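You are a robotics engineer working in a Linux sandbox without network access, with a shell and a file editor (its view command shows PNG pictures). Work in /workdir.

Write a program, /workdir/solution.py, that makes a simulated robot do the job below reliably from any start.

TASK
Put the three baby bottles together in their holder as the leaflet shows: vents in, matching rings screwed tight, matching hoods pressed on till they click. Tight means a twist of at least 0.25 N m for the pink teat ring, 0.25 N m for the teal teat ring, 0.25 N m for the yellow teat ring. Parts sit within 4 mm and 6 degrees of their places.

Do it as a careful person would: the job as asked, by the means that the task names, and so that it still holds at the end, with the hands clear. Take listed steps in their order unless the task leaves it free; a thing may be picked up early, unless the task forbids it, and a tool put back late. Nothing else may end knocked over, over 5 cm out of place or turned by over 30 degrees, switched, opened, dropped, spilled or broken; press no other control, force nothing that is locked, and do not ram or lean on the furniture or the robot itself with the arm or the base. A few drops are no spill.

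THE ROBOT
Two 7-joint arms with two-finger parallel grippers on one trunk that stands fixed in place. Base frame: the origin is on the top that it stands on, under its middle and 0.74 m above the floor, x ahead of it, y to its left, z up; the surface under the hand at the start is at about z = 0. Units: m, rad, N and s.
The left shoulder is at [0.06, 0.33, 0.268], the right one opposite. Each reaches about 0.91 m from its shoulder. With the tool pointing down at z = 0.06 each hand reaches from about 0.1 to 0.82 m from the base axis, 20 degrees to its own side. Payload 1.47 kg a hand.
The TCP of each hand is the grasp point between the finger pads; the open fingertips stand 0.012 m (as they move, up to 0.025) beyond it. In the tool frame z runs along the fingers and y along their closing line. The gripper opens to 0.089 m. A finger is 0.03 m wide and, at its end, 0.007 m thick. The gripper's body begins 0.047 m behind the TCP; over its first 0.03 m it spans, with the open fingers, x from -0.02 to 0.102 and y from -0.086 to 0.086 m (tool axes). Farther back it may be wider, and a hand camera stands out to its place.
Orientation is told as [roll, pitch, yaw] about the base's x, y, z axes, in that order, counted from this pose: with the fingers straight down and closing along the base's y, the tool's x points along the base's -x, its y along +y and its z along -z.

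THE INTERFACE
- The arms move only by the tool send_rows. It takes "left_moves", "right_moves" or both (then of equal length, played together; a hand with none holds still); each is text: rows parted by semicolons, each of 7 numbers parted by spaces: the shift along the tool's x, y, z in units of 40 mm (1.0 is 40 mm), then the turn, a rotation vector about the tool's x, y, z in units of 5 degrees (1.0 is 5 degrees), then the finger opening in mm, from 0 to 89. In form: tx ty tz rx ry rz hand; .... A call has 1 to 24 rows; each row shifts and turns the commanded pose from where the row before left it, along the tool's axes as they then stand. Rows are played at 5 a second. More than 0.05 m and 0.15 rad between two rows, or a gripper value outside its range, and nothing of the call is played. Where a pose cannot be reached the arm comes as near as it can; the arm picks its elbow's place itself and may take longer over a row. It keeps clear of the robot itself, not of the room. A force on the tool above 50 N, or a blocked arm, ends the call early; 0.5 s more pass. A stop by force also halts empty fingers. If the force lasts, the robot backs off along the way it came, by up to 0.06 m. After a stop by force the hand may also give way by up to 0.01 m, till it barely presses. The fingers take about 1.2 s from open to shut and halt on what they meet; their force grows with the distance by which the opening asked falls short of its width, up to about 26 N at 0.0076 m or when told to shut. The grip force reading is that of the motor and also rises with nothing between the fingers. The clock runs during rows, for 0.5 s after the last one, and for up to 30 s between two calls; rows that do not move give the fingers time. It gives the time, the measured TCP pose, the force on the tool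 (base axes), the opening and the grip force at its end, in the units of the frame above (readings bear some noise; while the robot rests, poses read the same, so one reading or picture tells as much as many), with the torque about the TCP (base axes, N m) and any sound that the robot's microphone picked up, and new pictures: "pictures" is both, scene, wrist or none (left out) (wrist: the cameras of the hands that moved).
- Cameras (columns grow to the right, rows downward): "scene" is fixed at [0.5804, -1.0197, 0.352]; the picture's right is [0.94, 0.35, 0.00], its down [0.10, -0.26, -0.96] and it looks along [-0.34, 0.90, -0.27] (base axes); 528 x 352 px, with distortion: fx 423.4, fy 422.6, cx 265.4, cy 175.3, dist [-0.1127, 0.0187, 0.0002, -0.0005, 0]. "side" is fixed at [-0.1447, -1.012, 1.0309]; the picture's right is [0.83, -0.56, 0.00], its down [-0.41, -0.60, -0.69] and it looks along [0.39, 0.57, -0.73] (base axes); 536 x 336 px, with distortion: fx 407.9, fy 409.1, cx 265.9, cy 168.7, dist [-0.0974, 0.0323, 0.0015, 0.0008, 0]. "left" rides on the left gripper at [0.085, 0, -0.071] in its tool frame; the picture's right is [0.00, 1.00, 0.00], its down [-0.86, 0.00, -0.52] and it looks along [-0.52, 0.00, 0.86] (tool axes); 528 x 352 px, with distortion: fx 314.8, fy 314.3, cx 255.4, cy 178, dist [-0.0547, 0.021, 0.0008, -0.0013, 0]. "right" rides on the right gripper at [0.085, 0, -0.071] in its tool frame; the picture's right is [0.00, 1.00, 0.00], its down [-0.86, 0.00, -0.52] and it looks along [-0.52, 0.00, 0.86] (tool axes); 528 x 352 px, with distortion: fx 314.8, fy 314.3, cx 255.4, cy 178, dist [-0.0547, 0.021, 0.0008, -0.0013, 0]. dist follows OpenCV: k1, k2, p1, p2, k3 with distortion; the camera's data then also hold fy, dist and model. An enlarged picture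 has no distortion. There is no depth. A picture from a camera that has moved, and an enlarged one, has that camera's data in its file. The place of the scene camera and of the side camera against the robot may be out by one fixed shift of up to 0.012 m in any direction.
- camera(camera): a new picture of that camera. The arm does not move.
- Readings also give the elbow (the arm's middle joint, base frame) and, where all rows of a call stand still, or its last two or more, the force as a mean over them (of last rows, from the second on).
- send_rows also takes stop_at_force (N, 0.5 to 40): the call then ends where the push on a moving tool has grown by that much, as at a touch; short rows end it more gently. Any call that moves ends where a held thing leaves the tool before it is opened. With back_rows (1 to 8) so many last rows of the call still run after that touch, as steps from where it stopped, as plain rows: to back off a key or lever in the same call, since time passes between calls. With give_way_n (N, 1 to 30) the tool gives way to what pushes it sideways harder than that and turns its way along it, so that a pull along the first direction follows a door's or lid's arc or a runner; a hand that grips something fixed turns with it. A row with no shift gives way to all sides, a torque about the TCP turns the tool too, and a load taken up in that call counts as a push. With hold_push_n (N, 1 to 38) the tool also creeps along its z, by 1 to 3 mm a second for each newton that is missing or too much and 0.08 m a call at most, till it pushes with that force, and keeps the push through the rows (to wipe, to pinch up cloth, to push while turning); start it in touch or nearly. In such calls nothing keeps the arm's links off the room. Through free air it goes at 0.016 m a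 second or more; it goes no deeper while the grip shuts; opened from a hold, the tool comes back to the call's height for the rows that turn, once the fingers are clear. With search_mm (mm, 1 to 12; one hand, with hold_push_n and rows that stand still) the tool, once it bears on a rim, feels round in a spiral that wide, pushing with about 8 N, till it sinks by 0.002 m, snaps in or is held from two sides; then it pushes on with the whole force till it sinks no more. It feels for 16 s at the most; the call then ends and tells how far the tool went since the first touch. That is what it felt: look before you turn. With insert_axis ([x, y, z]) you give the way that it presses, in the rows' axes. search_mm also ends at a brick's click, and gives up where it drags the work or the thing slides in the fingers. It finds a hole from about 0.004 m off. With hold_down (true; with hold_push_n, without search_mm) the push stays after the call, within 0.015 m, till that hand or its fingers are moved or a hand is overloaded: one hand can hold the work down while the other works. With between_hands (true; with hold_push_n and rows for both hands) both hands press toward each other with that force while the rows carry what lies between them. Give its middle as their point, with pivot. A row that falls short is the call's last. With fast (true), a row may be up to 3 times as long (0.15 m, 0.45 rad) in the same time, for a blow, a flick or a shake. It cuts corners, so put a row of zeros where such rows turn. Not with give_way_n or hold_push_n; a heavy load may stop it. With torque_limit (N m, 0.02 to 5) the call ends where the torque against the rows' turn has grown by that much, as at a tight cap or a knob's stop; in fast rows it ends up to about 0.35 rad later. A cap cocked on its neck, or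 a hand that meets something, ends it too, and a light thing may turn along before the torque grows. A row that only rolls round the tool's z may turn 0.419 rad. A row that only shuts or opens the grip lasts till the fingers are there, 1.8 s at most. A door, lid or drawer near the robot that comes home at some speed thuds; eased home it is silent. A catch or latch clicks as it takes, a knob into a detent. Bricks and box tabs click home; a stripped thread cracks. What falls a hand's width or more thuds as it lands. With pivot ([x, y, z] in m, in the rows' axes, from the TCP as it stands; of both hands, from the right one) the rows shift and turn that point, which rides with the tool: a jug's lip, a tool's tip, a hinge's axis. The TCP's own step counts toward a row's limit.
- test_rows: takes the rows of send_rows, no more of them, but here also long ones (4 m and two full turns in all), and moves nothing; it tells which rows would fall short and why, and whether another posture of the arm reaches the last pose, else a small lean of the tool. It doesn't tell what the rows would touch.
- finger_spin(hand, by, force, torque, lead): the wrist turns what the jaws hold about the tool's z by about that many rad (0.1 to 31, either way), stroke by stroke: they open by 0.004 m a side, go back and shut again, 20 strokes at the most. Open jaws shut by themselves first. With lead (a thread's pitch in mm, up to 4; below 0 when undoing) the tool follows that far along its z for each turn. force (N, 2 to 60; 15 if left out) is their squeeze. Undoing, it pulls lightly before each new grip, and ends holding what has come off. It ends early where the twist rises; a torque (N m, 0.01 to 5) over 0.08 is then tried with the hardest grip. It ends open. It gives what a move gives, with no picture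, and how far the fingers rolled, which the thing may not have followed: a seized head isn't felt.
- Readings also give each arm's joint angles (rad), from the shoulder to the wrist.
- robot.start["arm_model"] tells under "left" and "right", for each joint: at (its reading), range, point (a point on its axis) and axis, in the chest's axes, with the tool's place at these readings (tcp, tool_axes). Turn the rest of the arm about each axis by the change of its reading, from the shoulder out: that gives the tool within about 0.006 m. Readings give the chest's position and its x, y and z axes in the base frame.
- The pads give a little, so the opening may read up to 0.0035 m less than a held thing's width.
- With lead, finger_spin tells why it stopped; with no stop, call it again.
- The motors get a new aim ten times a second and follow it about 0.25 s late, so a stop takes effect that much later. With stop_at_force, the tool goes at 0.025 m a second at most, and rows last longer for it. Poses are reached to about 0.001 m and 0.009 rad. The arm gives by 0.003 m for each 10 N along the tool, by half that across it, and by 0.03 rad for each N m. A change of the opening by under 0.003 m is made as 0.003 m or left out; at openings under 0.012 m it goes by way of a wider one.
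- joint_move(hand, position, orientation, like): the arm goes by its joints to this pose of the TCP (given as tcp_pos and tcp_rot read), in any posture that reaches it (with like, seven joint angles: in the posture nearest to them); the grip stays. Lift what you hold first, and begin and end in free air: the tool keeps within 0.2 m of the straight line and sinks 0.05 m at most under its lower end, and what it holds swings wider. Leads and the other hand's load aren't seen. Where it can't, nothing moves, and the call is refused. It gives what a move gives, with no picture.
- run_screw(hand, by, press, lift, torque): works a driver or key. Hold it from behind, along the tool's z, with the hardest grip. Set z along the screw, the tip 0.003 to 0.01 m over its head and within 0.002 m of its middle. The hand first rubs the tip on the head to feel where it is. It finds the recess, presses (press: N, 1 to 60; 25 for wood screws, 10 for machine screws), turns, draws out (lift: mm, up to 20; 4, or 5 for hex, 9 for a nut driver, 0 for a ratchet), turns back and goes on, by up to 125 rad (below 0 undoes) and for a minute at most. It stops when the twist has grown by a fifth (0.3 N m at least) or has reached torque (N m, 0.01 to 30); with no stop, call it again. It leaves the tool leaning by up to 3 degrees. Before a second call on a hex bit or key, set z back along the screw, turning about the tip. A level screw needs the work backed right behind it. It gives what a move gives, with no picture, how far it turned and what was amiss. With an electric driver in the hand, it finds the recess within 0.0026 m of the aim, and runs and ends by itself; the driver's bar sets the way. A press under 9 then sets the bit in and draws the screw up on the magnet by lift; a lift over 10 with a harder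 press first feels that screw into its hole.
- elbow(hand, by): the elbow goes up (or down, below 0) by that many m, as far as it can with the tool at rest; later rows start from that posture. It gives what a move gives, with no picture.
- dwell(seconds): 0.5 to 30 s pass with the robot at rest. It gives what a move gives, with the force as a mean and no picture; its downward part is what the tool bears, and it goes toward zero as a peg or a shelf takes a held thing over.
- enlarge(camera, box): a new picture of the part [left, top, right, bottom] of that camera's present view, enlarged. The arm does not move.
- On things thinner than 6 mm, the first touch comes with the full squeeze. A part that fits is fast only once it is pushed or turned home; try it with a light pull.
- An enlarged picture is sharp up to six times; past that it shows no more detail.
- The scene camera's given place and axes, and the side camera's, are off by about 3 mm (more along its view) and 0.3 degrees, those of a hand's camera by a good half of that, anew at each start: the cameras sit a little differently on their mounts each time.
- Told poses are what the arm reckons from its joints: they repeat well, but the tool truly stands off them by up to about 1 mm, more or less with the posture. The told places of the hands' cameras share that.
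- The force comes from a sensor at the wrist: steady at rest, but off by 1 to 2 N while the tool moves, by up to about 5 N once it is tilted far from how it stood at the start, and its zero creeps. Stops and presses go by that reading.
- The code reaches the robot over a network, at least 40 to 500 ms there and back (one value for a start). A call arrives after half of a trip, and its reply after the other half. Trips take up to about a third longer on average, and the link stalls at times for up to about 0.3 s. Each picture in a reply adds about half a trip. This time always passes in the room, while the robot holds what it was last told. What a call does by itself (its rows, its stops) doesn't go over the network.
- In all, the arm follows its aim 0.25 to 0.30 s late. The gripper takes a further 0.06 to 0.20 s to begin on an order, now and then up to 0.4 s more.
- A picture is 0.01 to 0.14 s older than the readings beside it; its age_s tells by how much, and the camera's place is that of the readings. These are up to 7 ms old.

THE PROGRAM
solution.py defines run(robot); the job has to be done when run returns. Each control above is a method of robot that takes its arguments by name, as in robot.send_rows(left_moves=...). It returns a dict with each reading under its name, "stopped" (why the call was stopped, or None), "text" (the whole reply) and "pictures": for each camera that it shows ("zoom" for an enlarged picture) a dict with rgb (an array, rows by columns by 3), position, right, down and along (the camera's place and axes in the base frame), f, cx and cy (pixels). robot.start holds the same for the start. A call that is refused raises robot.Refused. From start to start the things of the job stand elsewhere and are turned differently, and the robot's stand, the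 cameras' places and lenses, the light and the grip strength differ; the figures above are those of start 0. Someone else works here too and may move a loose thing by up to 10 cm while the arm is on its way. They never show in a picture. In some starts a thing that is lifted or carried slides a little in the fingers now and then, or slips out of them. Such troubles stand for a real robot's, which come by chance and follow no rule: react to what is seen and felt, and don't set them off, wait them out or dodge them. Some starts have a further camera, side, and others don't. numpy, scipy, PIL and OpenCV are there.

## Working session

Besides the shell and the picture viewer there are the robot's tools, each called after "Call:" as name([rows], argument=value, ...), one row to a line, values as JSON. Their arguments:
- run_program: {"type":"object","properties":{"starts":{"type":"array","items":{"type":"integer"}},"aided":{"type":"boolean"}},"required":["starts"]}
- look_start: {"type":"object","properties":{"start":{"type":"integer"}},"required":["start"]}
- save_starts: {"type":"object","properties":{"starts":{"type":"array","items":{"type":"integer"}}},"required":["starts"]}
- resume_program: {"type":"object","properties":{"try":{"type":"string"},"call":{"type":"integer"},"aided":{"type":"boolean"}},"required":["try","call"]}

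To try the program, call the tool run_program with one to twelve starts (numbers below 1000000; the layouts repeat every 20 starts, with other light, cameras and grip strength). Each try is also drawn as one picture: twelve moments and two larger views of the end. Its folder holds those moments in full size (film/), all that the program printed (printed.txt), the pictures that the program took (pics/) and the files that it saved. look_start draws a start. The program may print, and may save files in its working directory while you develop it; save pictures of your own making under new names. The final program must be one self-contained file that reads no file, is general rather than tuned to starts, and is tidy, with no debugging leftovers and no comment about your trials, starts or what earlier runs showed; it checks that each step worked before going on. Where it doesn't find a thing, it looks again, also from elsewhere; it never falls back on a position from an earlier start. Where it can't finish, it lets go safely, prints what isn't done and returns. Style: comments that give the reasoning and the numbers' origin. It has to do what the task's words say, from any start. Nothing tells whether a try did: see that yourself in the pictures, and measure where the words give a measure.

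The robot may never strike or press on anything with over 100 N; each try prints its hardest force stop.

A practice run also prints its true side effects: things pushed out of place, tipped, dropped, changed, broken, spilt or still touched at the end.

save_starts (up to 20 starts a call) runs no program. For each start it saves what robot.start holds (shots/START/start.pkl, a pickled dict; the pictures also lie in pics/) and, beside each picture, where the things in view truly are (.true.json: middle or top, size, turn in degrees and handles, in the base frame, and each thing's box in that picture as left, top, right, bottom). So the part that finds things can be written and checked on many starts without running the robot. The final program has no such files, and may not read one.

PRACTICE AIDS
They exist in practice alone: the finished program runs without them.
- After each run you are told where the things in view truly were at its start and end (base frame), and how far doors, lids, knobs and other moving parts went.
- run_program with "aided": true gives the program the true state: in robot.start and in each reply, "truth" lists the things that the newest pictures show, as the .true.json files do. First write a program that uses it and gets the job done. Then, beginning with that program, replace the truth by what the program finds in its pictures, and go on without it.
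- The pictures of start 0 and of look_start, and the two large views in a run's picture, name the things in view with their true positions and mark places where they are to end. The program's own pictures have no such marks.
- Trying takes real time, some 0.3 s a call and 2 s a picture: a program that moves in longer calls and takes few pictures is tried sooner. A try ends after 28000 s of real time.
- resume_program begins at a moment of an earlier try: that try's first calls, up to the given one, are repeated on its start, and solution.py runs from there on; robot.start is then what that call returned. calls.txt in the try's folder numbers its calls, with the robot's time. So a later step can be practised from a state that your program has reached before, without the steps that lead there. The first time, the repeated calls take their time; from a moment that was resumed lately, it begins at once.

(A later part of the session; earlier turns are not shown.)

```bash
cd /workdir; cat src/70_plans.py
```

```text
# ----------------------------------------------------------------------------- planning

# A way to have the hand at a part. part: as it then stands; (p, R): the tool's pose there;
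# back, q: the corners of the empty hand's path from p back to where it hovers, and its postures;
# lift, q_lifted: the corners of the loaded hand's path from p on, and the posture at its end.
Way = namedtuple("Way", "cost hand hold part p R opening back q lift q_lifted")

SPINS = np.radians(np.arange(0, 360, 15))
LEANS = np.radians([0, 180] + [sign * lean for lean in (15, 30, 40, 50, 60, 72, 87, 110, 135) for sign in (-1, 1)])


def first_found(plans):
    """The first of some plans that has come out, or None."""
    return next(filter(None, plans), None)


def way_back(p, R, opening, slant=None):
    """The empty hand comes in along its own axis over the last 65 mm, which takes the fingertips
    past the tallest part. Gives where that begins and where it hovers before, at travel height,
    both counted from p. Unless a slant is given, it comes down so that the part stays in view."""
    spheres, near = hand_spheres(opening), -0.065 * R[..., 2]
    slant = unit(UP - R[..., 2] if slant is None else slant)
    lowest = (p + near)[..., 2] + (R[..., 2, :] @ spheres[:, :3].T - spheres[:, 3]).min(-1)
    rise = np.maximum((Mover.TRAVEL_HEIGHT - lowest) / np.maximum(slant[..., 2], 0.5), 0.03)
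    return np.stack([near, near + slant * rise[..., None]])


def stations(corners):
    """Points along the lines between corners, closer at each line's start."""
    return np.stack([corners[0]] + [a + (b - a) * k for a, b in zip(corners, corners[1:])
                                    for k in (0.12, 0.27, 0.43, 0.6, 0.8, 1)], -2)


def arc(p, R, centre, angles):
    """Poses swung clockwise, as seen from above, about the upright through centre."""
    swing = turn(-UP * np.asarray(angles)[:, None])
    return centre + (swing @ (p - centre)[..., None, :, None])[..., 0], swing @ R[..., None, :, :]


class Planner:
    """Chooses hands, holds and postures for the scene as it stands. A cost of 1 is as bad as a
    tool that leans by 1 rad. The arm that is not being planned for is taken as parked.
    whim: a random cost of up to this much for each hold, so that a failed plan is not repeated."""

    CROWD = 0.2  # m: how far from its work a leaning hand can meet a loose part
    EASY = 2.5  # a way that costs more has next to no room somewhere

    def __init__(self, mover, whim=0.0):
        self.mover, self.scene, self.whim, self.known = mover, mover.scene, whim, {}

    def along(self, hand, q, p, R, spheres, skip, close):
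        """Follow paths (p, R)[path, station] from postures q. Gives the postures and a cost at each
        station, infinite where it won't do. The things in close are those being worked on, whose
        places are known to a millimetre; the others get 2.5 mm at least, and 20 mm if they can."""
        mover, arm, shape = self.mover, self.mover.arms[hand], p.shape[:2]
        p, R = p.reshape(-1, 3), np.broadcast_to(R, shape + (3, 3)).reshape(-1, 3, 3)
        q, good = arm.follow(p, R, np.repeat(q, shape[1], 0), steps=9)
        parked = mover.body(other(hand), mover.parked(other(hand)))
        things, table, robot = mover.gaps(hand, q, spheres, [skip, *close], parked)
        points = p[:, None] + spheres[:, :3] @ np.swapaxes(R, 1, 2)
        for thing in close:
            good &= (thing.distance(points) - spheres[:, 3]).min(1) > 0.001
        for balk in mover.unreached[hand]:
            good &= (norm(p - balk[0]) > 0.04) | (angle_between(R[..., 2], balk[1][:, 2]) > 0.15)
        good &= (things > 0.0025) & (table > 0.002) & (robot > 0.01) & (arm.room(q) > 0)
        tight = np.clip(1 - np.array([things / 0.02, robot / 0.04, arm.room(q) / 0.3]), 0, 1)
        cost = np.where(good, [1.5, 1, 0.5] @ tight ** 2, np.inf).reshape(shape)
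        q = q.reshape(shape + (7,))
        # Near a singular posture the joints race, and the robot would not follow as reckoned.
        cost[:, 1:] += np.where(np.abs(np.diff(q, axis=1)).max(2) > 0.6, np.inf, 0)
        return q, cost

    def ways(self, hand, hold, part, gape, under=(), lift=None, slant=None, spins=SPINS):
        """The ways for a hand to come to a part with its fingers wider by gape, and if a lift is
        given, to go along that with the part; the best first."""
        opening, shut = hold.width + gape, hand_spheres(hold.width)
        # Round an upright part the spins are squared to the holder, whose wells leave little room.
        p, R = hold.tool_poses(part, spins + self.scene.holder.yaw * (part.tilt < 0.1))
        points = p[:, None] + shut[:, :3] @ np.swapaxes(R, 1, 2)
        free = (np.minimum(self.scene.distance(points, [hold.part]), points[..., 2]) - shut[:, 3]).min(1) > 0.001
        q, index = self.mover.arms[hand].solve(p[free], R[free], (0, 0.7, -0.7), (1, -1)) if free.any() else ((), ())
        if not len(q):
            return []
        p, R = p[free][index], R[free][index]
        back = way_back(p, R, opening, slant)
        postures, cost = self.along(hand, q, stations([p, *(p + back)]), R[:, None], hand_spheres(opening),
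                                    hold.part, [part, *under])
        cost, lifted = cost.max(1), q
        if lift is not None:
            path, more = self.along(hand, q, stations([p + step for step in lift]), R[:, None], shut, hold.part, under)
            cost, lifted = np.maximum(cost, more.max(1)), path[:, -1]
        # Best are an upright tool, level jaws, an upright elbow, a plain wrist and a short way there.
        cost += angle_between(R[..., 2], -UP) ** 2 + 2 * R[:, 2, 1] ** 2 + np.abs(q) @ [0, 0, 0.15, 0, 0.08, 0, 0.03]
        cost += 0.04 * norm((q - self.mover.joints(hand)) * JOINT_WEIGHTS) + 30 * (0.02 - gape)
        cost += 0.5 * (q[:, 5] < 0.3) + self.whim * self.mover.random.uniform()
        return [Way(cost[i], hand, hold, part, p[i], R[i], opening, back[:, i], postures[i], lift, lifted[i])
                for i in np.argsort(cost) if cost[i] < np.inf]

    def gaps_along(self, part, path, skip):
        """The gaps between a part's spheres and the other things as it is shifted along a path."""
        spheres, steps = part.spheres(), np.vstack([np.linspace(a, b, 40) for a, b in zip(path, path[1:])])
        return self.scene.distance(spheres[:, :3] + steps[:, None], skip) - spheres[:, 3]

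    def lifts(self, part, skip):
        """Paths that take a part up to travel height: straight up, or else drawn out from under
        something first. It may touch things at the start, but what has come clear has to stay so,
        by 10 mm if possible: the stand tips at a touch that the wrist can't feel."""
        spheres = part.spheres()
        # It takes 95 mm to get a hood's spheres a travelling gap above the teat.
        top = UP * max(part.shape.entry + 0.05, 0.095, Mover.TRAVEL_HEIGHT - (spheres[:, 2] - spheres[:, 3]).min())
        straight, paths = [0 * UP, top], []
        for path in [straight] + [[0 * UP, 0.008 * UP, 0.008 * UP + out, top + out] for far in (0.03, 0.06, 0.09, 0.12)
                                  for out in far * heading(SPINS[::2])]:
            gaps = self.gaps_along(part, path, skip)
            nearest = gaps[gaps < np.maximum.accumulate(gaps) - 0.002].min(initial=0.01)
            if path is straight and nearest == 0.01:
                return [straight]
            if nearest > 0.004:
                paths.append((norm(path[-1] - top) - 15 * nearest, path))
        if not paths and part.axis[2] > 0.9:  # what seems to be above an upright part is a hole that it stands in
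            return [straight]
        return [path for _, path in sorted(paths, key=lambda pair: pair[0])[:5]]

    def carrying(self, hand, hold, pose, under=()):
        """The ways to take a part up from a pose, which are also those to set it down there."""
        if under and hold.shape is VENT:
            pose = self.over_rim(hold, pose)
            if pose.base[2] > VENT.seat + 0.025:  # that would be dropping it
                return []
        found = []
        for lift, gape in itertools.product(self.lifts(pose, [hold.part, *under]), (0.02, 0.011)):
            if not found or (found[0].cost > 1.5 and gape < 0.02):
                found = sorted(found + self.ways(hand, hold, pose, gape, under, lift), key=lambda way: way.cost)
        return found

    @staticmethod
    def over_rim(hold, seat):
        """The fingers reach below a vent's flange, so it is let go where they clear the bottle's
        rim by 3 mm, and slides home by its weight."""
        pads = hand_spheres(hold.width)
        pads = pads[pads[:, 2] > -0.02]
        lowest = seat.base[2] + ((pads[:, :3] - hold.base) @ hold.axis - pads[:, 3]).min()
        return seat.copy(seat.base + UP * max(BOTTLE.seat + BOTTLE.height + 0.003 - lowest, 0))

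    def transfer(self, part, start, end, under=(), hold=Hold.by_waist):
        """Ways to pick a part up at start with a hold that also lets it be put at end, or None."""
        def options(hand, lean, pose, below):
            key = hand, hold, lean, part, pose
                self.known[key] = self.carrying(hand, hold(part, lean), pose, below)

        def blind(lean):  # a vent whose flange faces the camera hides its tube
            return 0.8 * (part.shape is VENT and 0.4 < lean < 1.3)

        def least_cost(lean):
            return (abs(lean) - start.tilt) ** 2 + (abs(lean) - end.tilt) ** 2 + blind(lean)

        best, cost = None, 7.0
        for lean, hand in itertools.product(sorted(LEANS, key=least_cost), HANDS):
            # Between them the two ends always cost some 0.4 more than their leaning does.
            if least_cost(lean) + 0.4 < cost and self.known.get((hand, hold, lean, part, end), True):
                picks = options(hand, lean, start, ())
                puts = picks and options(hand, lean, end, under)
                if puts and picks[0].cost + puts[0].cost + blind(lean) < cost:
                    best, cost = picks, picks[0].cost + puts[0].cost + blind(lean)
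        return best

    def table_poses(self, part):
        """Poses on free spots of the table that both arms reach; its usual way of resting first."""
        spots = np.array([(x, y, 0) for x in np.arange(0.14, 0.53, 0.025) for y in np.arange(-0.35, 0.36, 0.025)])
        room = self.scene.distance(spots + 0.02 * UP, [part])
        score, chosen = np.minimum(room, 0.11) - 0.12 * norm(spots - [0.33, 0, 0]) - (room < 0.05), []
        for point in self.scene.crowded:
            score -= 0.2 * (norm((spots - point)[:, :2]) < self.CROWD)
        for i in np.argsort(-score):
            if score[i] > -0.5 and len(chosen) < 5 and all(norm(spots[i] - spot) > 0.1 for spot in chosen):
                chosen.append(spots[i])
        for tilt, spot in itertools.product(part.shape.rests[:1 if part.shape is VENT else 2], chosen):
            for towards in SPINS[::4] if tilt else [0]:
                pose = part.rested(tilt, towards, spot)
                if (self.scene.distance(pose.spheres()[:, :3], [part]) - pose.spheres()[:, 3]).min() > 0.015:
                    yield pose

    def direct(self, part, seat, under):
        return self.transfer(part, part, seat, under)

    def detour(self, part, seat, under, hold=Hold.by_waist):
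        """Ways to pick a part up and lay it on the table so that it can be taken to its seat."""
        for pose in self.table_poses(part):
            picks = self.transfer(part, part, pose, hold=hold)
            if picks and self.transfer(part, pose, seat, under):
                return picks

    def detour_by_tube(self, part, seat, under):
        return first_found(self.detour(part, seat, under, hold) for hold in Hold.kinds(part)[1:])

    def aside(self, part, hold=Hold.by_waist):
        """Ways to pick a part up and lay it on any free spot."""
        poses = itertools.islice(self.table_poses(part), 12)
        return first_found(self.transfer(part, part, pose, hold=hold) for pose in poses)

    def clearing(self, work):
        """Ways to pick up the nearest loose part that may keep the hands from their work on another."""
        self.scene.crowded = [work.middle] + self.scene.crowded[:1]
        apart = {part: norm((part.middle - work.middle)[:2])
                 for part in self.scene.loose() if part.seen and part is not work}
        return first_found(self.aside(part) for part in sorted(apart, key=apart.get) if apart[part] < self.CROWD)

    def laying(self, hand, hold, seat=None, under=()):
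        """Ways to lay a held part on the table; if possible so that it can be taken to its seat.
        One that has slid deeper between the fingers is let go as much higher as they then need."""
        for rise in (0, 0.005, 0.01, 0.015, 0.025):
            fallback = None
            for pose in self.table_poses(hold.part):
                puts = self.carrying(hand, hold, pose.copy(pose.base + UP * rise))
                if puts and (seat is None or self.transfer(hold.part, pose, seat, under)):
                    return puts
                fallback = fallback or puts
            if fallback:
                return fallback

    def takeable(self, part, pose, most=np.inf):
        """Could a lying part be picked up from a pose, at less than this cost?"""
        return any(way.cost < most for lean in np.radians([-87, -72, 72, 87, -50, 50, -110, 110]) for hand in HANDS
                   for hold in Hold.kinds(part)[:2] for way in self.carrying(hand, hold(part, lean), pose))

    def forestalling(self):
        """Ways to lay a vent aside early, if the bottles would bar the way to it from their wells."""
        scene, loose = self.scene, [part for part in self.scene.loose() if part.seen]
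        scene.foreseen = [scene.seat(part, part.colour) for part in loose if part.shape is BOTTLE]
        barred = [part for part in loose if part.shape is VENT and not self.takeable(part, part, self.EASY)
                  and any(norm(part.middle - bottle.base) < 0.15 for bottle in scene.foreseen)]
        scene.foreseen = []
        return first_found(self.aside(part, hold) for part in barred for hold in Hold.kinds(part))

    def pushing(self, part):
        """Ways to slide a part that lies against something out about along its length, the hand
        going broadside or, through a narrow gap, edgeways. A vent's tip is too low to be pushed."""
        ends = (True, False)[:1 if part.shape is VENT else 2] if abs(part.axis[2]) < 0.6 else ()
        for far, top, aside in itertools.product((0.04, 0.07, 0.11, 0.16), ends, (0, 0.1, -0.1, 0.2, -0.2)):
            along = heading(np.arctan2(part.axis[1], part.axis[0]) + np.pi * top + aside)
            gaps = self.gaps_along(part, [0 * UP, far * along], [part])
            if gaps.min() > min(gaps[0].min(), 0) - 0.003 and self.takeable(part, part.copy(part.base + far * along)):
                for leans in ([72, 87, 110], [15, 30, 50]):
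                    holds = [Hold.behind(part, top, lean, askew) for lean in np.radians(leans) for askew in SPINS[::6]]
                    ways = [way for hand in HANDS for hold in holds
                            for way in self.ways(hand, hold, part, 0, lift=[0 * UP, (far + 0.01) * along])]
                    if ways:
                        return sorted(ways, key=lambda way: way.cost)

    def pressing(self, stack):
        """Ways to bring the shut fingertips 5 mm over a hood's flat top; if the tool has to lean,
        their lower corner goes over the middle."""
        hood = stack[-1]
        holds = [Hold(hood, lean, HOOD.height, -0.012 * np.sign(lean), finger_reach(0.012) + 0.005, 0.012)
                 for lean in np.radians([0, -15, 15, -30, 30])]
        return sorted((way for hand in HANDS for hold in holds for way in self.ways(hand, hold, hood, 0, stack[:-1])),
                      key=lambda way: way.cost)

    def steadying(self, hand, stack):
        """Ways to hold a bottle from the side, midway between the holder and the ring. The camera
        is out of the other hand's way underneath, where it lets the tool lean by 60 degrees. Close
        to the robot it may have to go on top, or the hand may have to come in from the front."""
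        found = {}
        for spins, slant in itertools.product((SPINS, SPINS + SPINS[1] / 2), (None, UP + heading(0))):
            for lean in np.radians([-60, -48, 60, 75, 88]) if len(found) < 30 else ():
                hold = Hold(stack[0], lean, 0.058, 0, 0.010, BOTTLE.waist[1])
                for way in self.ways(hand, hold, stack[0], 0.012, stack[1:], slant=slant, spins=spins):
                    found.setdefault((lean, *way.p.round(5), round(way.q[0, 2] / 0.7)), way)  # one for each elbow
        ways = sorted(found.values(), key=lambda way: way.cost - 0.8 * way.hold.lean ** 2 + 0.5 * (way.hold.lean > 0))
        return ways[:40]

    def screwing(self, stack):
        """A bottle spins in its well, so it takes both hands. Gives plans, the best first: (cost,
        the way of the hand that turns the ring, its stroke in rad, the way of the steadying hand)."""
        ring, plans, angles = stack[-1], [], np.arange(0, 2.1, 0.25)
        steadying = {hand: self.steadying(other(hand), stack) for hand in HANDS}
        for lean, hand in itertools.product(np.radians([0, -15, 15, -30, 30]), HANDS):
            hold = Hold.by_waist(ring, lean)
            ways = self.ways(hand, hold, ring, 0.012, stack[:-1])[:50] if steadying[hand] else []
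            if not ways or (lean and len(plans) > 3):
                continue
            spheres = hand_spheres(ways[0].opening)
            p, R, back = (np.array([getattr(way, name) for way in ways]) for name in ("p", "R", "q"))
            stroke, cost = self.along(hand, back[:, 0], *arc(p, R, ring.base, angles), spheres, ring, stack[:-1])
            centres, radii = self.padded(hand, np.concatenate([stroke, back], 1), spheres)
            for steady in steadying[hand]:
                theirs, their_radii = self.padded(steady.hand, steady.q, hand_spheres(steady.opening))
                gaps = sphere_gaps(centres, radii, theirs[0], their_radii)
                # The turning hand waits at its hover while the other comes in.
                waiting = sphere_gaps(centres[:, -1:], radii, theirs, their_radii).min(1)
                clear = (gaps[:, :len(angles)] > 0.002) & (cost < np.inf)
                length = angles[np.maximum(np.cumprod(clear, 1).sum(1) - 1, 0)]
                length *= (gaps[:, len(angles):].min(1) > 0.002) & (waiting > 0.005)
                total = [way.cost + steady.cost for way in ways] + 1.5 / np.maximum(length, 1e-3)
                best = np.argmin(total)
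                if length[best] > 0:
                    plans.append((total[best], ways[best], length[best], steady))
        return sorted(plans, key=lambda plan: plan[0])

    def padded(self, hand, q, spheres):
        """An arm's spheres, those of its links 8 mm fatter: the robot places its elbow itself."""
        centres, radii = self.mover.arms[hand].spheres(q.reshape(-1, 7), spheres)
        return centres.reshape(q.shape[:-1] + (-1, 3)), radii + 0.008 * (np.arange(len(radii)) < len(ARM_SPHERES))
```

```bash
cd /workdir; cat src/80_job.py
```

```text
# ----------------------------------------------------------------------------- the job


class Job:
    """Works through the leaflet's steps: bottles into their wells, vents, teat rings, hoods.
    Each step is chosen from the scene as it is then believed to be, so that after any trouble
    it is enough to back out and look."""

    PATIENCE = 8  # troubles in a row at one well before it is left as it is
    TIGHT = 0.35  # N m: the 0.25 asked, 0.05 that the thread takes to run, and 0.05 for the sensor's error
    PITCH = 0.004 / (2 * np.pi)  # m that a ring sinks for each rad

    def __init__(self, robot):
        self.scene = Scene()
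        self.mover = Mover(robot, self.scene)
        self.eyes = Eyes(self.mover)
        self.exits = []  # for each hand that is in among the things: (hand, opening, corners of its way out)
        self.troubles = Counter()  # by well
        self.well = None  # the one being worked on
        self.doubt = True  # does the table have to be surveyed?
        # A refused call, or a picture on which the geometry breaks down, is met like any other trouble.
        self.mishaps = Trouble, robot.Refused, ValueError, IndexError, cv2.error

    # --- what to do next

    def stage(self, colour):
        """How many of the leaflet's steps are done in a well."""
        stack = self.scene.stacks[colour]
        return len(stack) - bool(stack and stack[-1].shape in (RING, HOOD) and not stack[-1].fast)

    def due(self):
        wells = [colour for colour in COLOURS
                 if self.stage(colour) < len(SHAPES) and self.troubles[colour] < self.PATIENCE]
        return [colour for colour in wells if self.stage(colour) == min(map(self.stage, wells))]

    def work(self):
        checked = False
        for _ in range(150):  # some 35 steps are needed
            try:
                self.withdraw()
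                if self.doubt and not any(self.mover.load.values()):
                    self.eyes.survey()
                    self.doubt, checked = False, True
                if self.due():
                    checked = False
                    self.step()
                elif checked or any(self.mover.load.values()):
                    return
                else:
                    self.doubt = True  # a last look over it all
            except self.mishaps as trouble:
                print(f"Trouble: {trouble}.")
                self.doubt = self.doubt or not isinstance(trouble, Replan)
                self.troubles.update([self.well] if self.well else COLOURS)
                self.well = None
                if min(self.troubles[colour] for colour in COLOURS) > self.PATIENCE:
                    return

    def step(self):
        scene, wells = self.scene, self.due()
        planner = Planner(self.mover, whim=0.5 * max(max(self.troubles[colour] for colour in wells) - 1, 0))
        for hand in HANDS:
            if self.mover.load[hand]:
                return self.deliver(planner, hand, wells)
        for self.well in wells:
            stack = scene.stacks[self.well]
            if len(stack) > self.stage(self.well):
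                is_ring = stack[-1].shape is RING
                plan, act = (planner.screwing, self.screw) if is_ring else (planner.pressing, self.click)
                ways = plan(stack)
                if not ways:
                    return self.make_room(planner, stack[-1])
                act(ways, stack[-1])
                stack[-1].fast, self.troubles[self.well] = True, 0
                return
        tasks = [(part, colour) for part in scene.loose() for colour in wells if part.seen and scene.fits(part, colour)]
        if not tasks:
            raise Trouble(f"a part for the {self.well} bottle is missing")
        early = self.stage(self.well) == 0 and not any(self.troubles[colour] > 3 for colour in wells)
        ways = early and planner.forestalling()
        if ways:
            return self.pick(ways)
        for most, plan, (part, self.well) in itertools.product(
                (planner.EASY, np.inf), (planner.direct, planner.detour, planner.detour_by_tube), tasks):
            ways = plan(part, scene.seat(part, self.well), scene.under(self.well))
            if ways and ways[0].cost < most:
                return self.pick(ways)
        for part, self.well in tasks:
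            ways = planner.pushing(part)
            if ways:
                return self.push(ways)
        self.make_room(planner, tasks[-1][0])

    def make_room(self, planner, work):
        ways = planner.clearing(work)
        if not ways:
            raise Trouble(f"the {work} can't be reached")
        self.pick(ways)

    def deliver(self, planner, hand, wells):
        """Take a held part to its seat; or to the table, if this hold won't do or keeps failing, or
        if the hand is needed for a survey."""
        scene, hold, seat, under = self.scene, self.mover.load[hand], None, ()
        hold.tries += 1
        for self.well in (colour for colour in wells if scene.fits(hold.part, colour)):
            seat, under = scene.seat(hold.part, self.well), scene.under(self.well)
            ways = not self.doubt and hold.tries <= 3 and planner.carrying(hand, hold, seat, under)
            if ways:
                return self.put(ways, self.well)
        self.put(planner.laying(hand, hold, seat, under))
        self.troubles.update([self.well])

    def finish(self):
        """Lay down what is held, take the arms away, and tell what is left."""
        mover = self.mover
        for hand in 2 * HANDS:
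            try:
                self.withdraw()
                if mover.load[hand]:
                    self.put(Planner(mover).laying(hand, mover.load[hand]))
                mover.park(hand)
            except self.mishaps as trouble:
                print(f"Trouble: {trouble}.")
        steps = ("bottle in its well", "vent in", "teat ring screwed tight", "hood clicked on")
        left = [f"{colour}: {', '.join(steps[self.stage(colour):])}"
                for colour in COLOURS if self.stage(colour) < len(steps)]
        print("Not done: " + "; ".join(left) + "." if left else "All three bottles are put together.")

    # --- getting in and out

    def reach(self, ways, loaded=False):
        """Travel to the start of the first of these ways to which there is a route."""
        for way in (ways or [])[:6]:
            self.mover.use(way.hand)
            if not loaded:
                self.mover.grip(way.hand, way.opening)
            if self.mover.travel(way.hand, way.q_lifted if loaded else way.q[-1]):
                return way
        raise Trouble("there is no clear way")

    def approach(self, way, colour=None):
        """From its hover, bring an empty hand to a loose part, or to the stack in a well. It looks
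        twice on the way, since things may have been moved. Gives the tool's pose there."""
        mover, hand, part, p, R = self.mover, way.hand, way.hold.part, way.p, way.R
        self.exits.append((hand, way.opening, p + way.back))
        for offset in way.back[::-1]:
            mover.slide(hand, p + offset, R)
            self.look(hand, part.middle, colour, None if colour else part)
            p, R = self.corrected(way, part)
        mover.slide(hand, p - 0.06 * R[:, 2], R)
        self.exits[-1] = hand, way.opening, p + way.back
        mover.slide(hand, p, stop_at_force=5)
        return p, R

    def look(self, hand, point, colour=None, part=None):
        """Take a close look at a well or at a loose part, and at what stands round it."""
        view = self.eyes.close_view(hand, point)
        if part and not self.eyes.shows([view], part):
            raise Trouble(f"the {part} is not where it was")
        if colour and self.eyes.well_shows(view, colour) is False:
            raise Trouble(f"the {self.scene.under(colour)[-1]} is not in its place")
        if self.troubles[self.well] < 3:  # what has outlasted several surveys is a trick of the light
            self.eyes.check_round(view, point)

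    @staticmethod
    def corrected(way, part):
        """The tool's pose for a part as it is now known, if the plan's clearances still hold there."""
        p, R = way.hold.tool_pose(part, way.R)
        if norm(p - way.p) > 0.007 or norm(turn_between(R, way.R)) > 0.1:
            raise Replan(f"the {part} is a little off")
        return p, R

    def withdraw(self):
        """Take the hands out of tight places as they came, the last one in first."""
        mover = self.mover
        self.check_loads()
        while self.exits:
            hand, opening, corners = self.exits.pop()
            if opening and abs(mover.asked[hand] - opening) > 0.001:
                mover.grip(hand, opening)
            for corner in corners:
                for _ in range(2):  # a part that slips out stops the move
                    if corner[2] < mover.pose(hand)[0][2] - 0.002 or not mover.rows(hand, corner):
                        break
        self.check_loads()

    def check_loads(self):
        """The fingers shut further once a part has slipped out."""
        for hand, hold in self.mover.load.items():
            if hold and self.mover.opening(hand) < 0.6 * hold.width:
                hold.part.base, self.mover.load[hand] = self.mover.pose(hand)[0], None
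                raise Trouble(f"the {hold.part} has slipped out")

    # --- taking and putting

    def close_on(self, hand, hold):
        self.mover.grip(hand, 0)
        # The pads give up to 3.5 mm, and a hood's thin wall as much again.
        if not 0.85 * hold.width - 0.003 < self.mover.opening(hand) < hold.width + 0.003:
            raise Trouble(f"the fingers have missed the {hold.part}")

    def pick(self, ways):
        way = self.reach(ways)
        p = self.approach(way)[0]
        self.close_on(way.hand, way.hold)
        self.mover.load[way.hand], way.hold.part.seen = way.hold, False
        self.exits[-1] = way.hand, None, [p + step for step in way.lift[1:]]
        self.withdraw()

    def push(self, ways):
        way = self.reach(ways)
        p, part = self.approach(way)[0], way.hold.part
        self.mover.rows(way.hand, p + way.lift[1], stop_at_force=4)
        shift = (self.mover.pose(way.hand)[0] - p) * [1, 1, 0]
        self.exits[-1] = way.hand, None, [p, *(p + way.back)]
        part.base = part.base + shift - 0.01 * unit(shift)
        self.doubt = True  # it may have rolled
        self.troubles.update([self.well])

    def put(self, ways, colour=None):
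        """Set the held part into a well, or on the table. It may have slid in the fingers, so it is
        measured with its place in one picture from above, and again just before they meet."""
        scene, mover = self.scene, self.mover
        way = self.reach(ways, loaded=True)
        hand, hold, part, p, R = way.hand, way.hold, way.hold.part, way.p, way.R
        hanging = colour and part.shape is VENT
        self.exits.append((hand, None, [p + step for step in way.lift[1:]]))
        above = UP * (0.012 + (part.shape.entry if colour else 0.01))
        for offset in (way.lift[-1], above):
            mover.slide(hand, p + offset, R)
            self.check_loads()
            self.look(hand, way.part.middle, colour)
            seat = scene.seat(part, colour) if colour else way.part
            goal = Planner.over_rim(hold, seat) if hanging else seat
            p, R = self.corrected(way, goal)
        mover.slide(hand, p + above, R)
        free = mover.force(hand)[2]
        mover.rows(hand, p - UP * (0 if hanging else 0.004), stop_at_force=3)
        if colour and not hanging:
            self.work_in(hand, free, p[2], ring=part.shape is RING)
        self.check_loads()
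        now = hold.carried(*mover.pose(hand))
        if colour and (now.base[2] > goal.base[2] + 0.004 or norm(now.base - goal.base) > 0.012):
            raise Replan(f"the {part} does not go down")
        mover.press(hand, 0.5, free, deepest=np.inf)
        self.exits[-1] = hand, way.opening, mover.pose(hand)[0] + way.back
        mover.load[hand] = None
        part.put(seat)
        if colour:
            scene.stacks[colour].append(part)
        else:
            part.base[2] = -part.shape.lowest(part.tilt)
        self.withdraw()
        self.look(hand, seat.middle, colour, None if colour else part)
        if colour:
            self.troubles[colour] = 0

    def work_in(self, hand, free, height, ring):
        """A part that is a millimetre or two off catches on the rim. A light push slides it in, well
        short of the 20 N at which it would slide in the fingers; failing that, it feels round."""
        mover = self.mover
        if ring or mover.pose(hand)[0][2] > height + 0.002:
            mover.press(hand, 11, free, deepest=height - 0.004)
        if mover.pose(hand)[0][2] > height + 0.0035:
            mover.rows(hand, hold_push_n=10, search_mm=4, insert_axis=(-UP @ mover.aim[hand][1]).tolist())

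    # --- fastening

    def screw(self, plans, ring):
        """One hand holds the bottle while the other turns the ring, stroke by stroke."""
        mover = self.mover
        way, stroke, steady = self.take_places(plans)
        self.approach(steady, ring.colour)
        self.close_on(steady.hand, steady.hold)
        hand, (p, R) = way.hand, self.approach(way, ring.colour)
        turned, start = 0.0, ring.base[2]
        # The thread has 1.4 turns, and up to one more may pass before it takes.
        for _ in range(int(6 * np.pi / stroke) + 3):
            free, zero = mover.force(hand)[2], self.twist(hand, ring)
            self.close_on(hand, way.hold)
            mover.press(hand, 5, free, deepest=p[2] - 0.008)
            angle, tight = self.turn_ring(hand, ring, stroke, zero)
            turned += angle
            ring.base[2] = RING_HOME if tight else max(start - self.PITCH * turned, RING_HOME)
            if tight:
                print(f"The {ring} is tight, at {tight:.2f} N m.")
                return self.withdraw()
            mover.grip(hand, way.opening)
            p = way.hold.tool_pose(ring, R)[0]
            back = arc(p, R, ring.base, np.linspace(angle, 0, int(abs(angle) / 0.12) + 2))
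            if mover.trace(hand, list(zip(*back)), stop_at_force=8):
                raise Trouble(f"the {hand} hand has met something by the {ring}")
            if norm(mover.pose(hand)[0] - p) > 0.002:
                mover.slide(hand, p, R)
        raise Trouble(f"the {ring} does not tighten")

    def take_places(self, plans):
        """Bring both hands to their hovers. The arm that goes first may bar the other's way."""
        mover = self.mover
        for _, way, stroke, steady in plans[:8]:
            for first, second in ((way, steady), (steady, way)):
                mover.use(first.hand)
                mover.grip(first.hand, first.opening)
                mover.grip(second.hand, second.opening)
                if mover.travel(first.hand, first.q[-1]) and mover.travel(second.hand, second.q[-1]):
                    return way, stroke, steady
        raise Trouble("there is no room to screw the ring on")

    def twist(self, hand, ring):
        """The torque on the tool about a ring's axis, against screwing it on."""
        lever = self.mover.pose(hand)[0] - ring.base
        return self.mover.state[hand + "_torque"][2] + np.cross(lever, self.mover.force(hand))[2]

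    def swing(self, hand, ring, angle, **options):
        """Swing the tool clockwise about a ring, sinking with the thread. Gives how far it went."""
        mover = self.mover
        before, angles = mover.pose(hand)[1], np.linspace(0, angle, int(angle / 0.1) + 2)[1:]
        p, R = arc(*mover.aim[hand], ring.base, angles)
        stopped = mover.trace(hand, list(zip(p - UP * self.PITCH * angles[:, None], R)), **options)
        if (stopped and "torque" not in stopped) or mover.opening(hand) < RING.waist[1] - 0.004:
            raise Trouble(f"the grip on the {ring} is lost")
        return -(before @ turn_between(before, mover.pose(hand)[1]))[2]

    def turn_ring(self, hand, ring, stroke, zero):
        """One stroke; gives how far it went and, if the ring is tight, its twist. Once the ring is down,
        the twist grows by 0.08 N m for each 0.1 rad, which is as far as a stop overruns, so the last of
        it is done in small steps. A stop also slackens the arm: the twist tells only after such a step."""
        turned, easy, firm = 0.0, 1, 0
        while turned < stroke - 0.03:
            if easy > 1:
                angle, easy = self.swing(hand, ring, stroke - turned, torque_limit=0.08), 0
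            else:
                angle, twist = self.swing(hand, ring, 0.035), self.twist(hand, ring) - zero
                easy, firm = easy + 1 if twist < 0.11 else 0, firm + (twist > self.TIGHT - 0.06)
                if twist >= self.TIGHT or firm > 6:  # over many readings, the sensor's error evens out
                    return turned + angle, twist
            turned += angle
            if angle < 0.005:  # the arm is at the end of its reach
                break
        return turned, None

    def click(self, ways, hood):
        """Press a hood down with the shut fingertips, a few newtons at a time, till it is heard."""
        mover, way = self.mover, self.reach(ways)
        hand, p = way.hand, self.approach(way, hood.colour)[0]
        free, mover.heard = mover.force(hand)[2], ""
        if not mover.rows(hand, p - 0.012 * UP, stop_at_force=3):
            raise Trouble(f"the {hood} is not to be felt")
        for newtons in range(12, 39, 4):  # push fits take up to 30 N
            mover.press(hand, newtons, free, deepest=p[2] - 0.012)
            if "snap" in mover.heard or "click" in mover.heard:
                return self.withdraw()
        raise Trouble(f"the {hood} does not click")


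def run(robot):
    job = Job(robot)
    job.work()
    job.finish()
```

```bash
cd /workdir; cat src/50_motion.py
```

```text
# ----------------------------------------------------------------------------- moving


class Trouble(Exception):
    """A step did not work; whoever catches this looks again and tries anew."""


class Replan(Trouble):
    """Things are about where they were, but the plan won't do; no survey is needed."""


class Mast(Fixture):
    """The clamp and pole between the arms, triangulated from pictures, and ample room for the head
    on top of the pole. Its x is the base's -y."""
    BOXES = [((0, 0, 0.04), (0.052, 0.052, 0.05), 0), ((0, -0.028, 0.10), (0.03, 0.105, 0.025), 0),
             ((0, -0.095, 0.46), (0.02, 0.02, 0.38), 0.253), ((0, -0.13, 0.98), (0.11, 0.20, 0.24), 0)]


class Unseen(Fixture):
    """Until the leaflet is found, the far side of the table counts as taken up to above its height."""
    BOXES = [((0.85, 0, 0), (0.27, 1, 0.29), 0), ((0.85, 0, 0), (0.37, 1, 0.19), 0)]


class Scene:
    """What is believed to be where."""

    def __init__(self):
        self.parts = [Part(shape, "blue" if shape is VENT else colour) for shape in SHAPES for colour in COLOURS]
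        self.stacks = {colour: [] for colour in COLOURS}  # the parts in each well, from the bottom up
        self.holder = self.stand = self.leaflet = None
        self.mast = Mast(yaw=-np.pi / 2)
        self.crowded = []  # points round which the hands have lacked room
        self.foreseen = []  # parts as they will stand later, while a plan for then is tried

    def things(self):
        return [part for part in self.parts if part.seen] + [f for f in (self.holder, self.stand, self.leaflet) if f]

    def loose(self):
        return [part for part in self.parts if not any(part in stack for stack in self.stacks.values())]

    def seat(self, part, colour):
        """The part as it would sit next in a well."""
        stack = self.stacks[colour]
        below = stack[-1].base if stack else self.holder.well(colour)
        return part.copy([below[0], below[1], part.shape.seat], UP)

    def fits(self, part, colour):
        """Does a part come next in a well?"""
        return part.colour in (colour, "blue") and SHAPES.index(part.shape) == len(self.stacks[colour])

    def under(self, colour):
        return [self.holder, *self.stacks[colour]]

    def distance(self, points, skip=()):
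        """From each point to the nearest thing, up to 0.15 m; the table itself is not counted."""
        far_side = self.leaflet.wall_distance(points) if self.leaflet else Unseen().distance(points)
        out = np.minimum(np.minimum(self.mast.distance(points), far_side), 0.15)
        low = points[..., 2] < 0.36
        for thing in self.things() + self.foreseen:
            if thing not in skip:
                out[low] = np.minimum(out[low], thing.distance(points[low]))
        return out


def sphere_gaps(a, ra, b, rb):
    """Least gap between two sets of spheres, for each of the leading index's cases."""
    a, b = a.astype(np.float32), b.astype(np.float32)
    square = (a * a).sum(-1)[..., None] + (b * b).sum(-1)[..., None, :] - 2 * a @ np.swapaxes(b, -1, -2)
    return (np.sqrt(np.maximum(square, 0)) - (ra[:, None] + rb).astype(np.float32)).min((-1, -2))


class Mover:
    """The robot's two arms: where they are, what they hold, and how to move them safely."""

    THING_GAP, ROBOT_GAP = 0.025, 0.025  # kept on the way from one place to the next
    TRAVEL_HEIGHT = 0.14  # above any loose part, even one that someone has moved meanwhile

    def __init__(self, robot, scene):
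        self.robot, self.scene, self.state = robot, scene, robot.start
        chest = np.array(robot.start["chest position"])
        self.arms = {h: Arm(robot.start["arm_model"][h], chest) for h in HANDS}
        self.aim = {h: self.pose(h) for h in HANDS}  # the commanded pose, which rows start from
        self.asked = {h: self.opening(h) for h in HANDS}  # the commanded opening
        self.load = {h: None for h in HANDS}  # the part in the hand, placed in the tool's frame
        self.unreached = {h: [] for h in HANDS}  # poses from which the robot would not go on
        self.heard = ""  # the sounds so far
        self.random = np.random.default_rng(0)

    # --- readings

    def pose(self, hand):
        R = Rotation.from_euler("xyz", self.state[hand + "_tcp_rot"]).as_matrix() @ TOOL_DOWN
        return np.array(self.state[hand + "_tcp_pos"]), R

    def joints(self, hand):
        return np.array(self.state[hand + "_joint angles"])

    def opening(self, hand):
        return self.state[hand + "_opening"]

    def force(self, hand):
        return np.array(self.state[hand + "_wrist_force"])

    def call(self, name, **arguments):
        self.state = getattr(self.robot, name)(**arguments)
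        self.heard += str(self.state.get("heard") or "")

    # --- clearances

    def tool_spheres(self, hand):
        spheres = hand_spheres(self.opening(hand))
        return np.vstack([spheres, self.load[hand].spheres()]) if self.load[hand] else spheres

    def body(self, hand, q=None):
        """The spheres of an arm as it stands, or in a posture."""
        centres, radii = self.arms[hand].spheres(self.joints(hand) if q is None else q, self.tool_spheres(hand))
        return centres[0], radii

    def robot_gap(self, hand, centres, radii, beside=None):
        """Least gap to the arm's own earlier links and to the other arm (or the spheres given for it)."""
        link = np.append(self.arms[hand].link, np.full(len(radii) - len(ARM_SPHERES), 8))
        gap = sphere_gaps(centres, radii, *(beside or self.body(other(hand))))
        # The spheres are some 5 mm fatter than the links, which shows where the arm folds up;
        # from its own column, though, the robot keeps the hand 10 mm and the wrist 25 mm further off.
        for late, early, leeway in ((link == 8, link <= 1, -0.003), ((link >= 5) & (link < 8), link <= 1, -0.018),
                                    (link >= 5, link == 2, 0.012), (link == 8, (link == 3) | (link == 4), 0.012)):
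            gap = np.minimum(gap, leeway + sphere_gaps(centres[:, late], radii[late], centres[:, early], radii[early]))
        return gap

    def gaps(self, hand, q, spheres, skip=(), beside=None):
        """For each posture: least gap to the things, to the table and to the robot."""
        centres, radii = self.arms[hand].spheres(q, spheres)
        moving = np.append(self.arms[hand].link >= 2, np.ones(len(spheres), bool))
        things = (self.scene.distance(centres[:, moving], skip) - radii[moving]).min(1)
        table = (centres[:, moving, 2] - radii[moving]).min(1)
        return things, table, self.robot_gap(hand, centres, radii, beside)

    def slack(self, hand, q):
        """By how much each posture is clear enough for travelling: of the things, of the table and of
        the robot. Fourthly, the elbow has to be up: joint_move swaps a posture in which it rises by
        less than about a quarter for another one."""
        things, table, robot = self.gaps(hand, q, self.tool_spheres(hand))
        return np.column_stack([things - self.THING_GAP, (table - self.TRAVEL_HEIGHT) / 3, robot - self.ROBOT_GAP,
                                (self.arms[hand].elbow_rise(q) - 0.28) / 10])

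    # --- travelling by the joints

    def route(self, hand, goal):
        """Postures that lead to the goal in straight joint moves (a two-tree random search), or None."""
        start = self.joints(hand)
        at_ends = self.slack(hand, np.array([start, goal]))

        def between(a, b):
            return a + (b - a) * np.linspace(0, 1, int(np.abs(b - a).max() / 0.04) + 2)[:, None]

        def fine(q):
            # An end may itself be tight in one respect; that demand then grows with the distance from it.
            allowed = [s - 0.003 + 0.02 * np.abs(q - e).max(1)[:, None] for s, e in zip(at_ends, (start, goal))]
            return (self.slack(hand, q) >= np.minimum(0, np.minimum(*allowed))).all(1)

        def grow(tree, towards):
            near = int(np.argmin(norm((np.array([q for q, _ in tree]) - towards) * JOINT_WEIGHTS)))
            line = between(tree[near][0], towards)
            good = fine(line)
            steps = len(line) - 1 if good.all() else np.argmin(good) - 3
            if steps > 0:
                tree.append((line[steps], near))
            return good.all()

        def branch(tree):
            path, i = [], len(tree) - 1
            while i is not None:
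                path.append(tree[i][0])
                i = tree[i][1]
            return path

        trees = [(start, None)], [(goal, None)]
        joined = grow(trees[0], goal)
        for attempt in range(500):
            if joined:
                break
            a, b = trees[attempt % 2], trees[1 - attempt % 2]
            # The tight spots are at the ends, so half of the samples lie round one of them.
            sample = start + (goal - start) * np.clip(self.random.uniform(-0.5, 1.5, 1 + 6 * (attempt % 3 == 0)), 0, 1)
            sample += self.random.normal(size=7) * [1, 1, 0.4, 1, 0.6, 1, 1] * min(0.25 + attempt / 150, 0.8)
            sample[1] -= 0.3  # leaning back draws the hand in and up
            sample[5] = max(sample[5], min(start[5], goal[5], 0.4))  # the wrist is not flipped without need
            limits = self.arms[hand].limits
            grow(a, np.clip(sample, limits[:, 0] + 0.2, limits[:, 1] - 0.15))
            joined = grow(b, a[-1][0])
        if not joined:
            return None
        path = branch(trees[0])[::-1] + branch(trees[1])[1:] if len(trees[1]) > 1 else branch(trees[0])[::-1]
        if norm(path[-1] - goal) > 1e-9:
            path.append(goal)
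        short = [0]
        while short[-1] < len(path) - 1:
            short.append(next(j for j in range(len(path) - 1, short[-1], -1)
                              if j == short[-1] + 1 or fine(between(path[short[-1]], path[j])).all()))
        return [path[i] for i in short]

    def legs(self, hand, a, b, bow):
        """Split a joint move till each leg is one that joint_move takes as it is: the tool within
        bow of its chord (0.2 m are allowed) and 0.035 m under its lower end (0.05 m are allowed).
        It also tips a load the shortest way from its first slant to its last, whatever the joints do."""
        share = np.linspace(0, 1, 11)[:, None]
        p, R = self.arms[hand].pose(a + (b - a) * share)
        chord, slant = (x[0] + (x[-1] - x[0]) * share for x in (p, R[:, 2]))
        if (norm(p - chord).max() < bow and p[:, 2].min() > min(p[0, 2], p[-1, 2]) - 0.035
                and not (self.load[hand] and (angle_between(R[:, 2], slant).max() > 0.08 or abs(b[6] - a[6]) > 2.5))):
            return [b]
        return self.legs(hand, a, (a + b) / 2, bow) + self.legs(hand, (a + b) / 2, b, bow)

    def travel(self, hand, goal):
        """Go to a posture along a checked route; False if there is none. Where the robot refuses a
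        leg or takes another posture than the one asked, a new route is sought from there."""
        for attempt in range(4):
            path = self.route(hand, goal)
            if path is None:
                return False
            legs = [q for a, b in zip(path, path[1:]) for q in self.legs(hand, a, b, 0.15 / (1 + 2 * attempt))]
            if all(self.leg(hand, q) for q in legs):
                return True
        return False

    def leg(self, hand, q):
        """One joint move. With a load the robot refuses some, near a straight wrist; the tool is then
        led along the same path by rows. Tells whether the arm has come to about that posture."""
        arm, start = self.arms[hand], self.joints(hand)
        p, R = arm.pose(q)
        try:
            self.call("joint_move", hand=hand, position=p.tolist(), like=q.tolist(),
                      orientation=Rotation.from_matrix(R @ TOOL_DOWN).as_euler("xyz").tolist())
        except self.robot.Refused:
            if not self.load[hand]:
                return False
            count = int(np.abs(q - start) @ [1, 1, 1, 1, 0.4, 0.4, 0.4] / 0.04) + 2  # within a row's limits
            self.trace(hand, list(zip(*arm.pose(np.linspace(start, q, count)[1:]))))
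        now, axes = self.pose(hand)
        there = not self.state["stopped"] and norm(now - p) < 0.005 and norm(turn_between(axes, R)) < 0.05
        self.aim[hand] = (p, R) if there else (now, axes)
        if self.state["stopped"]:
            raise Trouble(f"the {hand} arm was stopped: {self.state['stopped']}")
        return there and np.abs(self.joints(hand) - q).max() < 0.5

    def parked(self, hand):
        """Out to the side, with the tool down."""
        arm, roll = self.arms[hand], np.clip(self.joints(hand)[6], -2.5, 2.5)
        return np.array([arm.side * arm.axes[0, 2] * 1.35, -0.35, 0, 2.05, 0, 1.44, roll])

    def park(self, hand):
        return np.abs(self.joints(hand) - self.parked(hand)).max() < 0.2 or self.travel(hand, self.parked(hand))

    def use(self, hand):
        """Get the other arm out of this one's way, this one giving way first if it has to."""
        for _ in range(2):  # the search for a route is a random one
            if self.park(other(hand)) or (self.park(hand) and self.park(other(hand))):
                return
        raise Trouble(f"no clear way for the {other(hand)} arm")

    # --- moving by rows

    def trace(self, hand, poses, **options):
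        """Lead the tool through poses, one a row. Gives why the call stopped, or None."""
        for first in range(0, len(poses), 24):
            chain, lines = [self.aim[hand]] + poses[first:first + 24], []
            for (p0, R0), (p, R) in zip(chain, chain[1:]):
                numbers = [*((p - p0) @ R0 / 0.04), *(np.degrees(turn_between(R0, R)) / 5), self.asked[hand] * 1000]
                lines.append(" ".join(f"{n:.5f}" for n in numbers))
            self.call("send_rows", **{hand + "_moves": ";".join(lines)}, **options)
            # After a stop or a held push, the robot's aim is about where the tool is.
            self.aim[hand] = self.pose(hand) if self.state["stopped"] or "hold_push_n" in options else chain[-1]
            if self.state["stopped"]:
                return self.state["stopped"]

    def rows(self, hand, p=None, R=None, step=0.025, least=1, **options):
        """Move the tool straight to (p, R), by step or 0.1 rad a row at the most."""
        p0, R0 = self.aim[hand]
        shift, spin = np.zeros(3) if p is None else p - p0, np.zeros(3) if R is None else turn_between(R0, R)
        count = int(max(least, np.ceil(norm(shift) / step), np.ceil(norm(spin) / 0.1)))
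        shares = np.arange(1, count + 1) / count
        return self.trace(hand, [(p0 + shift * k, R0 @ turn(spin * k)) for k in shares], **options)

    def slide(self, hand, p, R=None, **options):
        """A straight move that has to get there. Rows that the robot can't follow end short silently."""
        R = self.aim[hand][1] if R is None else R
        for _ in range(3):  # after a stop the aim is known only to a few mm, which a second go makes up
            stopped = self.rows(hand, p, R, **options)
            now, axes = self.pose(hand)
            if not stopped and norm(now - p) < 0.0015 and norm(turn_between(axes, R)) < 0.02:
                return
            self.aim[hand] = now, axes
            if stopped or norm(now - p) > 0.02:
                break
        if stopped:
            raise Trouble(f"the {hand} hand was stopped: {stopped}")
        if norm(now - p) > 0.003 or norm(turn_between(axes, R)) > 0.05:
            self.unreached[hand].append((now, axes))
            raise Replan(f"the {hand} hand can't get there")

    def grip(self, hand, opening):
        self.asked[hand] = min(opening, FULLY_OPEN)
        self.rows(hand)

    def press(self, hand, newtons, free, deepest):
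        """Push down with a force, free being the reading in the air, but not below the TCP height
        deepest. The arm gives 0.3 mm a newton; 1.5 mm a row keeps the push from overshooting."""
        for _ in range(5):
            short = newtons - (self.force(hand)[2] - free)
            if abs(short) < 1.5 or (short > 0 and self.pose(hand)[0][2] < deepest):
                break
            self.rows(hand, self.aim[hand][0] - UP * np.clip(short * 0.0003, -0.012, 0.004), step=0.0015)
```

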